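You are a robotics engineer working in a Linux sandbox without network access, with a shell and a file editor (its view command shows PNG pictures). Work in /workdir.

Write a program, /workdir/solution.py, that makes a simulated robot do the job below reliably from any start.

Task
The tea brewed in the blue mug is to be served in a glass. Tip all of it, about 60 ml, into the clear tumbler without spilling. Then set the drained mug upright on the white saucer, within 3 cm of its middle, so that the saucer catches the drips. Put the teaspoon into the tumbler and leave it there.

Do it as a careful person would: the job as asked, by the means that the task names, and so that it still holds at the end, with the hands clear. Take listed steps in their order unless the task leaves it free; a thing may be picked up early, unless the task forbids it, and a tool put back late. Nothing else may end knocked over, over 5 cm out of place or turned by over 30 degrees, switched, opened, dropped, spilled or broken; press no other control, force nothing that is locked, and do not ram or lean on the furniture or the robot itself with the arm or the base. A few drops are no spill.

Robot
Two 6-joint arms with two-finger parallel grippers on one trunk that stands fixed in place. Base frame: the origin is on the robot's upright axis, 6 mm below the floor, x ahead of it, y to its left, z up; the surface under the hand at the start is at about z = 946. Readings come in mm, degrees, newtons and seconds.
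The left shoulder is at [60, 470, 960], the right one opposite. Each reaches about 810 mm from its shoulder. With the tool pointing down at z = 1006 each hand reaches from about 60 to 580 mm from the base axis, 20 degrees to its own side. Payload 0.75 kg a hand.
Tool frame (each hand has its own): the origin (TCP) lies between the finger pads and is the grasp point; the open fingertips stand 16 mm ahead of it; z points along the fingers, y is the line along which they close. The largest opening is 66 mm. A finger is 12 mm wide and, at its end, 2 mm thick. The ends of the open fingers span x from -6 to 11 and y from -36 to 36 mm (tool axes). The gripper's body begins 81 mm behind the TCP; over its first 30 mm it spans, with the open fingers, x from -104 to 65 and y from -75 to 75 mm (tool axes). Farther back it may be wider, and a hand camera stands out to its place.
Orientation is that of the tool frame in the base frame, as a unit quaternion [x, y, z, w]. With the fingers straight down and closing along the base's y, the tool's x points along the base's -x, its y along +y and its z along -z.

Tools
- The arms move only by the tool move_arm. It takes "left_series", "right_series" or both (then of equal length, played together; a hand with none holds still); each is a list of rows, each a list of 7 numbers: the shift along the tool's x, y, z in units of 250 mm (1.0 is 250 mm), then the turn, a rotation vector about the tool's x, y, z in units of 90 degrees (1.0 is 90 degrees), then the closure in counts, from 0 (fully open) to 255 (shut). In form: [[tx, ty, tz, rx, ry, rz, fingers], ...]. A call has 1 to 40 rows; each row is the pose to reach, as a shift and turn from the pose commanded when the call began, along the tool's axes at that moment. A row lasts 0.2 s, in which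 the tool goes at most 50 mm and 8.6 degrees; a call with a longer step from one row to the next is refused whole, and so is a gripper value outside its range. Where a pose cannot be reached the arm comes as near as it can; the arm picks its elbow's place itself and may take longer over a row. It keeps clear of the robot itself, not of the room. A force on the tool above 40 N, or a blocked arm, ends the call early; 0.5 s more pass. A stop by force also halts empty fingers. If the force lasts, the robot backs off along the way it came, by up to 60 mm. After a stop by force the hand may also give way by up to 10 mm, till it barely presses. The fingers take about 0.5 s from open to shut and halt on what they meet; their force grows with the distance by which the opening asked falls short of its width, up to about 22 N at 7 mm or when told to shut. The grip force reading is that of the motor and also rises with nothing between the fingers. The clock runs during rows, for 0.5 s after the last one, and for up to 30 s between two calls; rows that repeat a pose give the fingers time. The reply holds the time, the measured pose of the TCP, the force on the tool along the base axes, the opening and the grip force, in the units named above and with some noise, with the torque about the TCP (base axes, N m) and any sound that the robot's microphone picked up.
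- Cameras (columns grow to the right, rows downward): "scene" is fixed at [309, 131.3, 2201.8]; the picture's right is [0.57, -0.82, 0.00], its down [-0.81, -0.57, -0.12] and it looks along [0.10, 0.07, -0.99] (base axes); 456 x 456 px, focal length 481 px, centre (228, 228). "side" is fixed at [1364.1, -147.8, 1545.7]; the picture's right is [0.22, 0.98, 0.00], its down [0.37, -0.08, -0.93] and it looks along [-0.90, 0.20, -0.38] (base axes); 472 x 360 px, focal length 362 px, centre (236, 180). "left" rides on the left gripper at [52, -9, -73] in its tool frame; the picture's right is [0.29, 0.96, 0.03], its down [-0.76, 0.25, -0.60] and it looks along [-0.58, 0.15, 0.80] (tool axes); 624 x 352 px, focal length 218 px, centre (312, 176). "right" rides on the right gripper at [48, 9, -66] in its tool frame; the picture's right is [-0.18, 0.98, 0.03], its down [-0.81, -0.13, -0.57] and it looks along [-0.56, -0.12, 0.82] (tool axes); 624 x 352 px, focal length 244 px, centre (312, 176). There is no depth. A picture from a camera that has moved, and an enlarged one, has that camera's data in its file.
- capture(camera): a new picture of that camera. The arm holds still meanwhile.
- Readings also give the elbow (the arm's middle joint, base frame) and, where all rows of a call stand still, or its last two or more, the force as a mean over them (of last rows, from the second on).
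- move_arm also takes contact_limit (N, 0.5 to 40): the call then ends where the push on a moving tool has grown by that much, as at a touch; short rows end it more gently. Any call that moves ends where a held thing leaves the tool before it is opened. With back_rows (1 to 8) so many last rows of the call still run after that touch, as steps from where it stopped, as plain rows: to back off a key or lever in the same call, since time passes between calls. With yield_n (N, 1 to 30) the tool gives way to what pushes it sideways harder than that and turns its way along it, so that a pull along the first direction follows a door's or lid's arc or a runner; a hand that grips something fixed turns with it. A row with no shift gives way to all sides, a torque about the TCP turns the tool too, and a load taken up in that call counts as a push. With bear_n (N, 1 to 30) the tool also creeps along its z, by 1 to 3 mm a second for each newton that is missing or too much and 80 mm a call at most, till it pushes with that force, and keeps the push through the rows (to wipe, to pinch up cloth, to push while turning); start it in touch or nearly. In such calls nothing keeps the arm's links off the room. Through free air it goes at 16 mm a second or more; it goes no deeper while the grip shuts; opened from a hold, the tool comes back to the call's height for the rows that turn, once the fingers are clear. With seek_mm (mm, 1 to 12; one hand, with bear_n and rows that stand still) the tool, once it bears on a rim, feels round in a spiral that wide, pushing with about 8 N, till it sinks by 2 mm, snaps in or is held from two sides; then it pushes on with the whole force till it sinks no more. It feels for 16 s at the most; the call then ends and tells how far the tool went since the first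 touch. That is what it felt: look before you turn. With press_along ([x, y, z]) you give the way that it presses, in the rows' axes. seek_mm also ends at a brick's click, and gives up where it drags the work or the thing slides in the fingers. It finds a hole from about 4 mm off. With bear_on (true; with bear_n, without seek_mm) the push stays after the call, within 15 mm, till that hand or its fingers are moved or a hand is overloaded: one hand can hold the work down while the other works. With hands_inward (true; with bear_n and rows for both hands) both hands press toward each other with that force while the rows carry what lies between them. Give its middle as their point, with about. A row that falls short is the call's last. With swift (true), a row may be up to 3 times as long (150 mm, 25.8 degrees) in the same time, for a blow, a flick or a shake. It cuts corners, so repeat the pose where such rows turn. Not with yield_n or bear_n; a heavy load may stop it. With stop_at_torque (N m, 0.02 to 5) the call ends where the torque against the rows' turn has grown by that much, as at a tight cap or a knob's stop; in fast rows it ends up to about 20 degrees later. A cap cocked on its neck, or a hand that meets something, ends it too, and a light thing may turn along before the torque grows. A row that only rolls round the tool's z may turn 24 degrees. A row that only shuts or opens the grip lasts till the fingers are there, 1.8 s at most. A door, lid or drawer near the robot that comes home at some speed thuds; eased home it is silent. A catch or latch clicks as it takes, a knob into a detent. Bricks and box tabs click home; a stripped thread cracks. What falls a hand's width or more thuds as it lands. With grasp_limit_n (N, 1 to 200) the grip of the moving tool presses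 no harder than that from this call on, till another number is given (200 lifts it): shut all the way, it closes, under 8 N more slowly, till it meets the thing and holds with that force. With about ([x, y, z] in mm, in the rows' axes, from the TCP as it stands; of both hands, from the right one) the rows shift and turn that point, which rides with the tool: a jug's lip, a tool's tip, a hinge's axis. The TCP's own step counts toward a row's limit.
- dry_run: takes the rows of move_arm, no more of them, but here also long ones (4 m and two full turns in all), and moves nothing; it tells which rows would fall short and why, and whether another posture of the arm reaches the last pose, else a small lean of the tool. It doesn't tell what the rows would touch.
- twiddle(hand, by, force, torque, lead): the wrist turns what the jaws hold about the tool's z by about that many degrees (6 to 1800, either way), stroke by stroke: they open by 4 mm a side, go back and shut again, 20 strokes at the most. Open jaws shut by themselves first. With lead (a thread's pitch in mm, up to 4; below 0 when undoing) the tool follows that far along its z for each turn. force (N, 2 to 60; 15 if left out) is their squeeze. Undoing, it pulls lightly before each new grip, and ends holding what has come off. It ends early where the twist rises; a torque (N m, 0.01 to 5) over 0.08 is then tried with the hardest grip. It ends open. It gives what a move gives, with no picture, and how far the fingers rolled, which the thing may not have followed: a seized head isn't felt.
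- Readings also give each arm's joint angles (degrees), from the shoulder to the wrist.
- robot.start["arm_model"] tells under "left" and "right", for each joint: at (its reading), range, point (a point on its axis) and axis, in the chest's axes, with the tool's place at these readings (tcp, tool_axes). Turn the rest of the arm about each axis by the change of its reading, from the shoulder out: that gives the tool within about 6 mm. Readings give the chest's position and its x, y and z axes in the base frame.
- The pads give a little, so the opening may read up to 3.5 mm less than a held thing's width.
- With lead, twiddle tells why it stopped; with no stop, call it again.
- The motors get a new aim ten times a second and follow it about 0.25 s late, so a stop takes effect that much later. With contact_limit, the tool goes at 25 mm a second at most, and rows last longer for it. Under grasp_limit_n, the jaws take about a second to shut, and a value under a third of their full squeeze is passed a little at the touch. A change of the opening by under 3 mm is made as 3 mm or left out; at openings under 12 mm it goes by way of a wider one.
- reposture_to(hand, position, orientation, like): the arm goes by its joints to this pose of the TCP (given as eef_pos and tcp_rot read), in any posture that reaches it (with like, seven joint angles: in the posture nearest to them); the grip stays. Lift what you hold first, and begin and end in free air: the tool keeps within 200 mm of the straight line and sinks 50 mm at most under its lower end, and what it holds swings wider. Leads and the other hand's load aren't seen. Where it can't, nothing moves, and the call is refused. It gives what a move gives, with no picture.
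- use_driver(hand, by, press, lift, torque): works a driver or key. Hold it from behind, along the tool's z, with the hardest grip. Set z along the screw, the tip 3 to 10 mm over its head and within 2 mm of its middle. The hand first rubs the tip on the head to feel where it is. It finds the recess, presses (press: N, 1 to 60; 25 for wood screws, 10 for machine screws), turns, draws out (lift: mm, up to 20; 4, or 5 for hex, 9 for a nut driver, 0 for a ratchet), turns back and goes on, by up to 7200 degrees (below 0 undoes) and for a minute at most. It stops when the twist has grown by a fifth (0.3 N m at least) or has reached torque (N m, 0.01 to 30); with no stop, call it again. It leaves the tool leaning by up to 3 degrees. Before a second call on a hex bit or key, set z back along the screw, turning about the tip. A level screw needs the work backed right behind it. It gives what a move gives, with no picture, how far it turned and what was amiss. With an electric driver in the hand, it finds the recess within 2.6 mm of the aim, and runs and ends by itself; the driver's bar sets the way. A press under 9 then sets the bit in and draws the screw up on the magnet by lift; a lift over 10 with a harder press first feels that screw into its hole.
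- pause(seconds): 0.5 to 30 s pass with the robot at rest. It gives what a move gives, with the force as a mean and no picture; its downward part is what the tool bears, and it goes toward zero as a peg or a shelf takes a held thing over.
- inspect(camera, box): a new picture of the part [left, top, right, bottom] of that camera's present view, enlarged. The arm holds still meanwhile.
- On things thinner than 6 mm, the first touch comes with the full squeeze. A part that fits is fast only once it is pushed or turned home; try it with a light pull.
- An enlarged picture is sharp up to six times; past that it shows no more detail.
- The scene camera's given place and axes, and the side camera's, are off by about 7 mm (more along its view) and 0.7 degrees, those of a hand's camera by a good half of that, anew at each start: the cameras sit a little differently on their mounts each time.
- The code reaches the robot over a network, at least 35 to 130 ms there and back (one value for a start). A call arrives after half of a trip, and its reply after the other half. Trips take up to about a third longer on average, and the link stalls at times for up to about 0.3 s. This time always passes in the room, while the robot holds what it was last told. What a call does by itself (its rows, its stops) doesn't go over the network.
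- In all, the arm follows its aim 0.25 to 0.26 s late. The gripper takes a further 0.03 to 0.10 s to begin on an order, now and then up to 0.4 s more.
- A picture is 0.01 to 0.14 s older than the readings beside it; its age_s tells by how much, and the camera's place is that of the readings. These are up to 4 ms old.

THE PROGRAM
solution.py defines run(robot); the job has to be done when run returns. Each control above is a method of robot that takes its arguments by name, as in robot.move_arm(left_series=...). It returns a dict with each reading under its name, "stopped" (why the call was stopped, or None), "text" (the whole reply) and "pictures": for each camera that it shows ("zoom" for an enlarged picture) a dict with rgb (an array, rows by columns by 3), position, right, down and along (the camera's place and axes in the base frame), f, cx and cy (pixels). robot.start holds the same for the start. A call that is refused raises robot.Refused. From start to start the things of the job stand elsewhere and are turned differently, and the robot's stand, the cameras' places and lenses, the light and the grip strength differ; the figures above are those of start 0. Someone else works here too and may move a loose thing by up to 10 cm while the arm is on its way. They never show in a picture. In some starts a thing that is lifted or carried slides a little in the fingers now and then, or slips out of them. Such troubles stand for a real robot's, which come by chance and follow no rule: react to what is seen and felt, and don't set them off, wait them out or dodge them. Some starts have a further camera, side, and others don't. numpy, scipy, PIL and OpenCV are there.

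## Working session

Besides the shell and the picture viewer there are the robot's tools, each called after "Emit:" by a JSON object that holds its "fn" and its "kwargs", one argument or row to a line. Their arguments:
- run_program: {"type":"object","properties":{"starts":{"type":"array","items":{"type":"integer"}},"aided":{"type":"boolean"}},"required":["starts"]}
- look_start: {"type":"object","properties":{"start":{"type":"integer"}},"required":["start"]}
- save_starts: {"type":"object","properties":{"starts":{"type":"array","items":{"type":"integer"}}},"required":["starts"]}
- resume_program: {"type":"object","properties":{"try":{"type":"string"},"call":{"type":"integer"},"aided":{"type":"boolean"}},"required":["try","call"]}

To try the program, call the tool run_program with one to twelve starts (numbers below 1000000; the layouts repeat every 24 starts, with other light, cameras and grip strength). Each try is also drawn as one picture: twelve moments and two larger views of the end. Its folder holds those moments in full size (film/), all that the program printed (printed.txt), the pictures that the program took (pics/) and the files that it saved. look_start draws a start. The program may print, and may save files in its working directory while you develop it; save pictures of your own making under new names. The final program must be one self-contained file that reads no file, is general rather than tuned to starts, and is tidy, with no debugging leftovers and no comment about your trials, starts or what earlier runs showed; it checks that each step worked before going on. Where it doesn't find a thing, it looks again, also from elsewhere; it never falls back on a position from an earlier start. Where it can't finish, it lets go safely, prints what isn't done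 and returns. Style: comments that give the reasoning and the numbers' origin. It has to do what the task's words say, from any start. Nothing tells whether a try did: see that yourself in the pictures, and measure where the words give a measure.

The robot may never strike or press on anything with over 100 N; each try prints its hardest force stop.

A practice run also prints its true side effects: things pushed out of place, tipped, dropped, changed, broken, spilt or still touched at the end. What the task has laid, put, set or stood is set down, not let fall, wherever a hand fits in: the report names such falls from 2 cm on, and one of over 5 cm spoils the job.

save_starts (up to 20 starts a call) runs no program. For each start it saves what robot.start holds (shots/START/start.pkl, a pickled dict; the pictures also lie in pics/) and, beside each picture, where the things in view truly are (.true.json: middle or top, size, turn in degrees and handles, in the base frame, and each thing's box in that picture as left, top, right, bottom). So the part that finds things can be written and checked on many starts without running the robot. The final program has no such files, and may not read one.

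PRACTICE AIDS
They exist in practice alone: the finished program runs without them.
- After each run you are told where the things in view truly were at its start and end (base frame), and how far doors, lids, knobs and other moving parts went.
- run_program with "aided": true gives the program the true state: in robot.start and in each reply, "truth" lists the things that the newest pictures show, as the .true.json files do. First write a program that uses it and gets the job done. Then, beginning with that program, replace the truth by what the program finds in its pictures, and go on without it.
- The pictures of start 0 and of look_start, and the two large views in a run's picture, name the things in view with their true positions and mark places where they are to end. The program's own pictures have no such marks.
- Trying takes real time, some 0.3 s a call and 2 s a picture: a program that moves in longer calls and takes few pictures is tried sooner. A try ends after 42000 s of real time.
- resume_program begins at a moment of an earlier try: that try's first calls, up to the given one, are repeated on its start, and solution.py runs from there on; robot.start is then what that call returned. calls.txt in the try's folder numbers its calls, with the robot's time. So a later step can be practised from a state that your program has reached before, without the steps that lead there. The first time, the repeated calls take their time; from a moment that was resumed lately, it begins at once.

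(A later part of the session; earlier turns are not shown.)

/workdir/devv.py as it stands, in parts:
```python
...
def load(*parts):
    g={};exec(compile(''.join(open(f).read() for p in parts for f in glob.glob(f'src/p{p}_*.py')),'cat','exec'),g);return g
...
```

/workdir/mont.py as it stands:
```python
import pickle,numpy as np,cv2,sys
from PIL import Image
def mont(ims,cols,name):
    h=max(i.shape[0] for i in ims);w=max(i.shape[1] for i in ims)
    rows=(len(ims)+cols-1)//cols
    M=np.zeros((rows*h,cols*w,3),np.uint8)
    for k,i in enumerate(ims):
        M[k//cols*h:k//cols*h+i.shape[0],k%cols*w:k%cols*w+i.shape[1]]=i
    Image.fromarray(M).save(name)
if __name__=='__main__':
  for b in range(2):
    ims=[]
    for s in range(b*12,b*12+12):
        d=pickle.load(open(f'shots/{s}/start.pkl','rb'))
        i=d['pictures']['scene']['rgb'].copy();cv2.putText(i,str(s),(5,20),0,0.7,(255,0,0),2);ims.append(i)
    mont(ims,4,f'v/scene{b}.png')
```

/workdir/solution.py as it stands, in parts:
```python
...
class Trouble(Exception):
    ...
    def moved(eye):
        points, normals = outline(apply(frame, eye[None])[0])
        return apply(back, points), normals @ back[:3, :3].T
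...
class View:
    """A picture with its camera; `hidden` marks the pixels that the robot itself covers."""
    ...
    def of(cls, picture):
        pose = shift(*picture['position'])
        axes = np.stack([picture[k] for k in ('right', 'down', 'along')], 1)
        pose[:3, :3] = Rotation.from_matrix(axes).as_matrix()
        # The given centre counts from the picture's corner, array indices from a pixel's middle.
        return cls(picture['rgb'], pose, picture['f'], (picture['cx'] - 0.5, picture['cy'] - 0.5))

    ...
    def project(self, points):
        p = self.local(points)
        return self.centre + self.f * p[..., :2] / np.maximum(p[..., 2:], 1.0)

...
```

View /workdir/v/end_x.png

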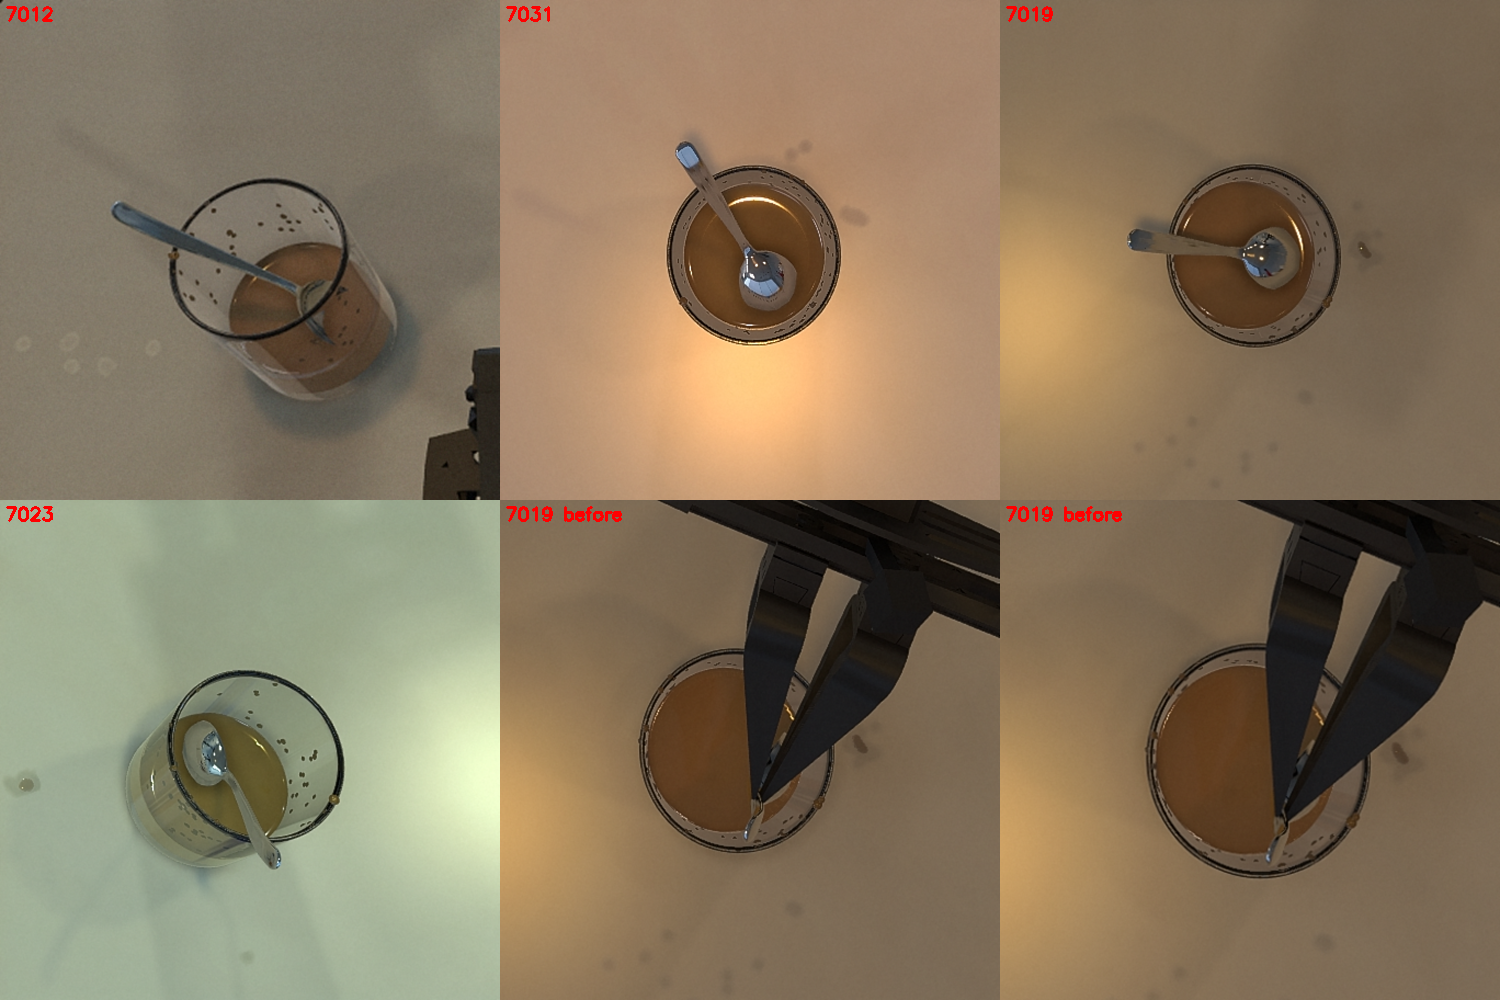

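View /workdir/runs/048_start7018/film.png

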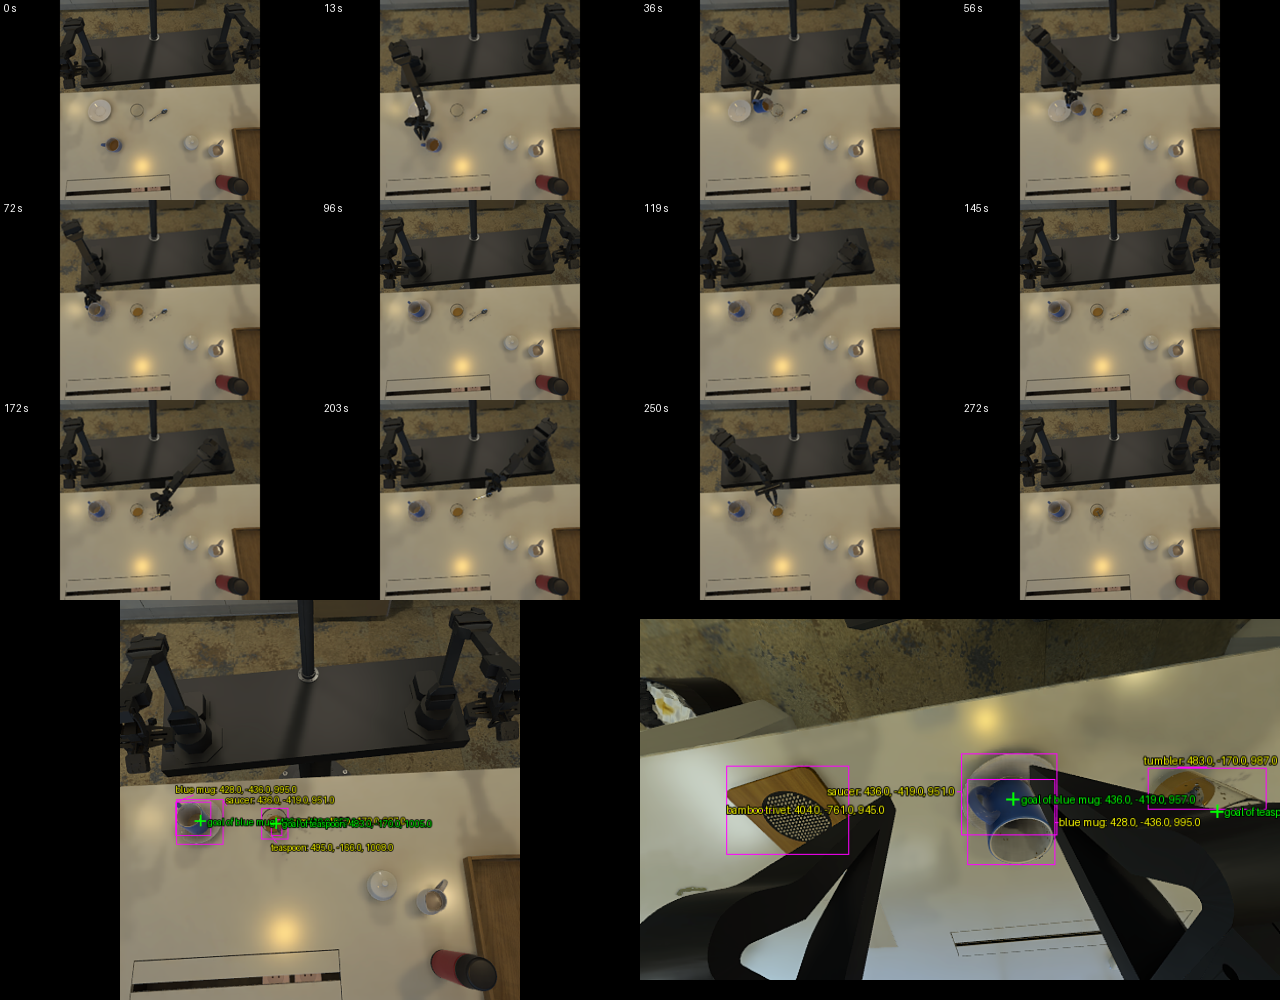

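View /workdir/runs/049_start7022/film.png

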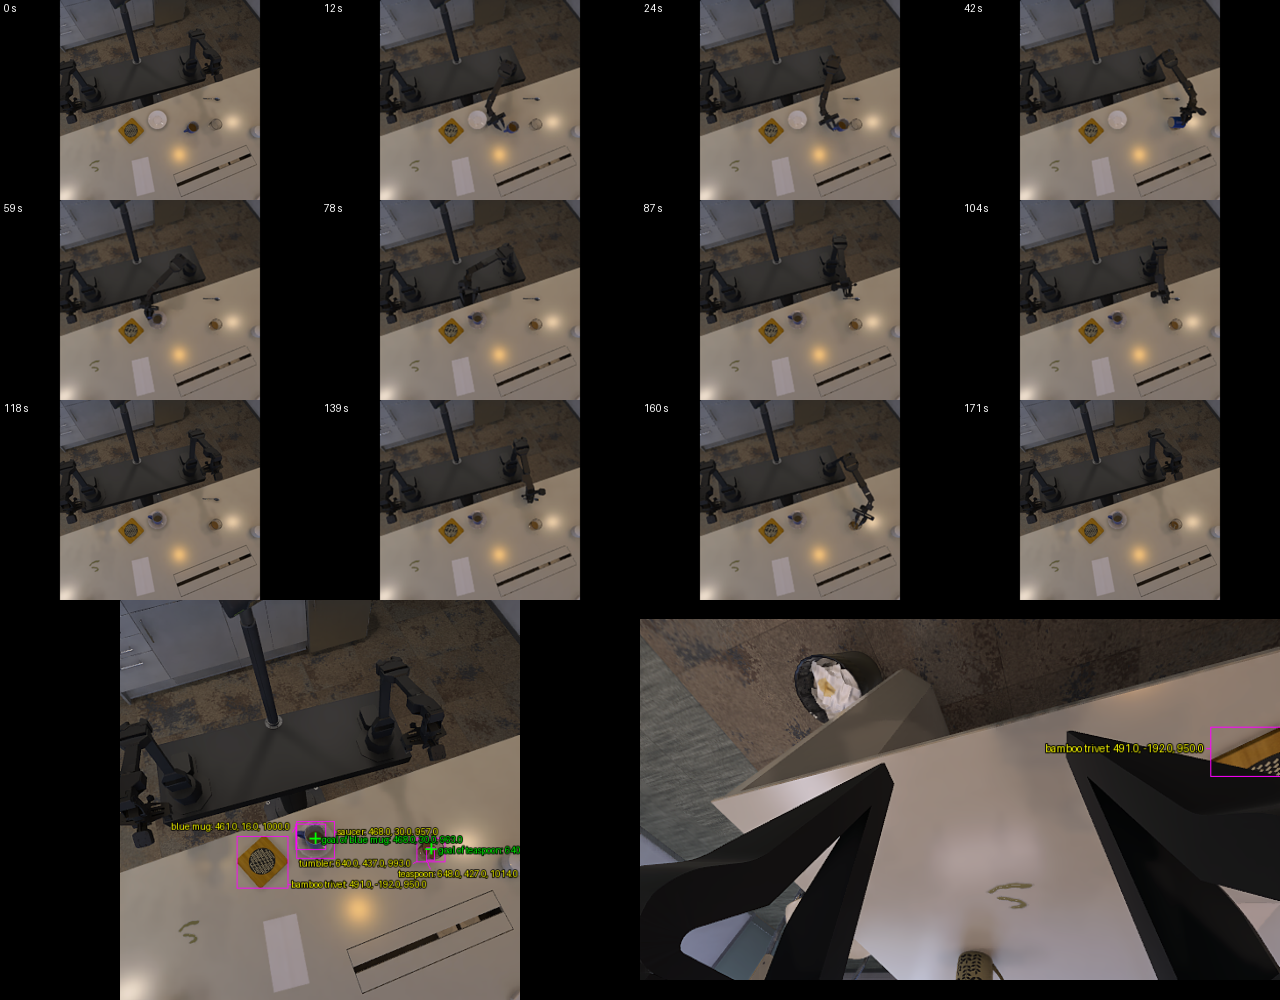

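```bash
cd /workdir && md5sum solution.py runs/049_start7031/solution.py runs/048_start7008/solution.py && python3 - <<'E'
import numpy as np,glob,cv2,json
from PIL import Image
from mont import mont
import solution as S
P={'048_start7013':(587,241,939),'048_start7014':(374,-224,941),'049_start7021':(552,56,941),'049_start7024':(524,209,948),'049_start7025':(388,432,948),'049_start7026':(602,484,953),'049_start7029':(587,258,951),'049_start7030':(342,-77,952),'049_start7031':(512,163,956)}
ims=[]
for d,p in P.items():
    f=sorted(glob.glob(f'runs/{d}/pics/*scene.png'))[-6:]
    row=[]
    for n in f:
        j=json.load(open(n[:-3]+'json'));j['rgb']=np.array(Image.open(n).convert('RGB'))
        u,v=S.View.of(j).project(np.array(p,float))
        i=cv2.resize(cv2.getRectSubPix(j['rgb'],(130,130),(float(u),float(v))),(180,180),interpolation=cv2.INTER_CUBIC)
        cv2.putText(i,d[-4:]+' '+n[-13:-10],(3,14),0,0.45,(255,0,0),1);row.append(i)
    ims+=row+[np.zeros((180,180,3),np.uint8)]*(6-len(row))
mont(ims,6,'v/moved.png')
E
```

```text
7400cf771a9b3e90280d9afd5674a643  solution.py
7400cf771a9b3e90280d9afd5674a643  runs/049_start7031/solution.py
7400cf771a9b3e90280d9afd5674a643  runs/048_start7008/solution.py
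```

View /workdir/v/moved.png

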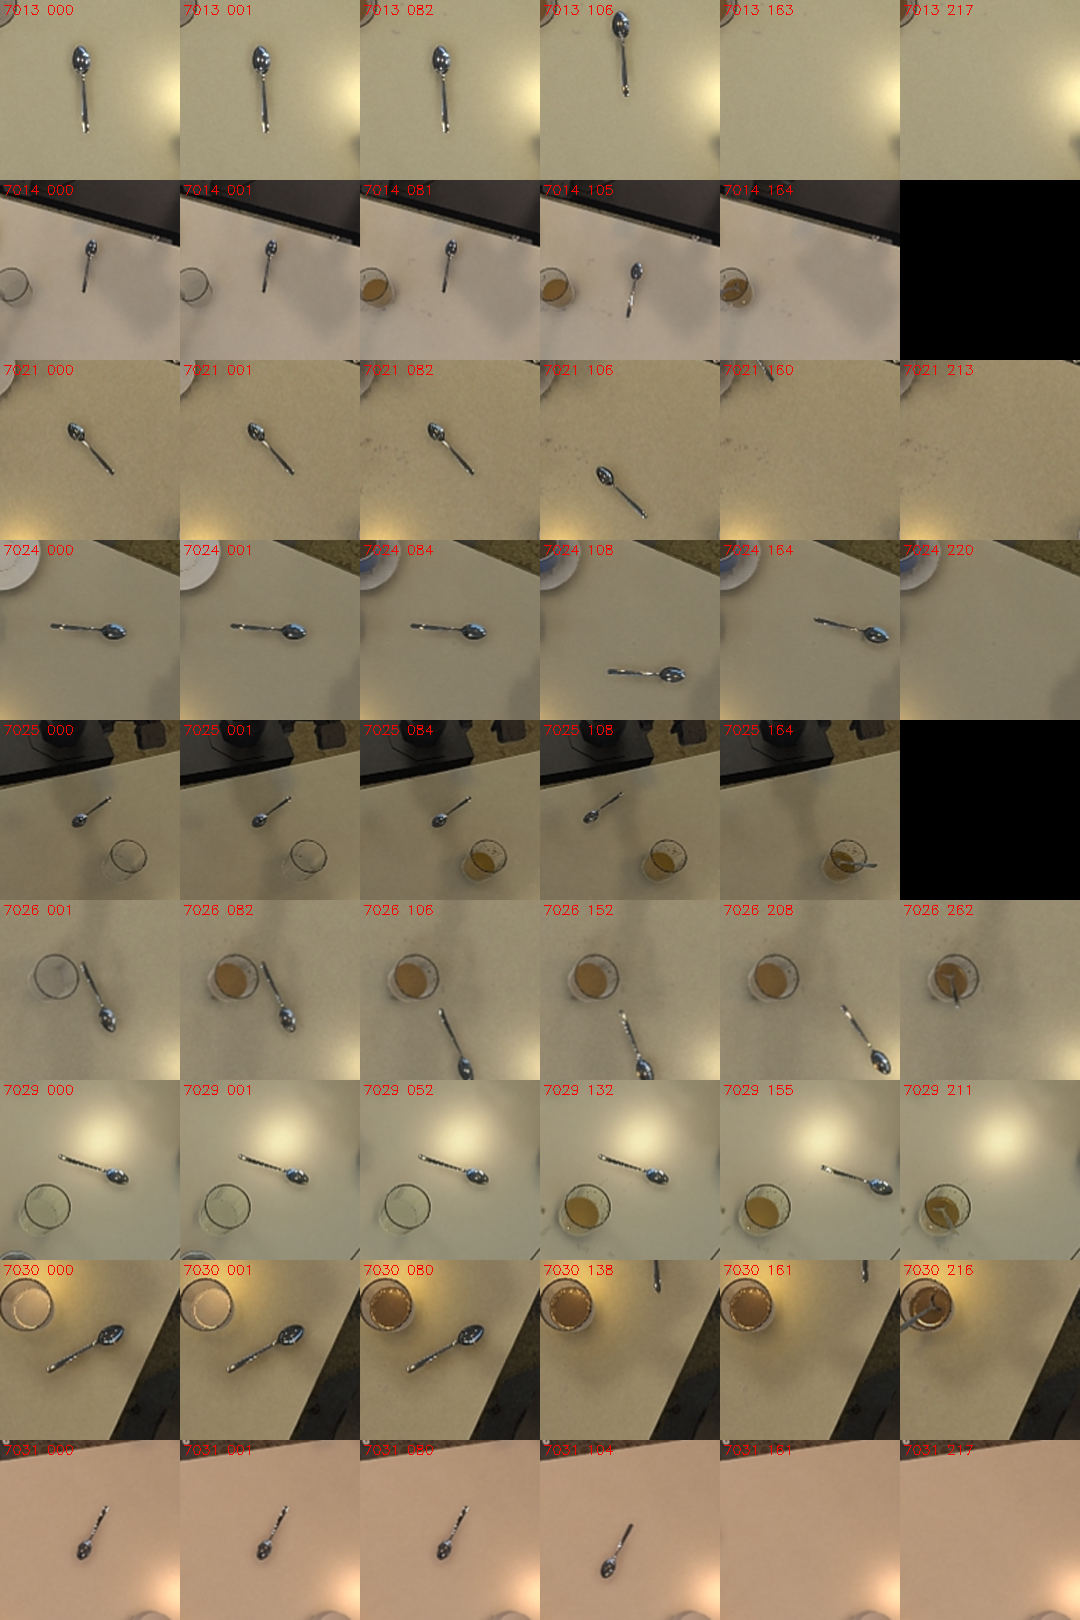

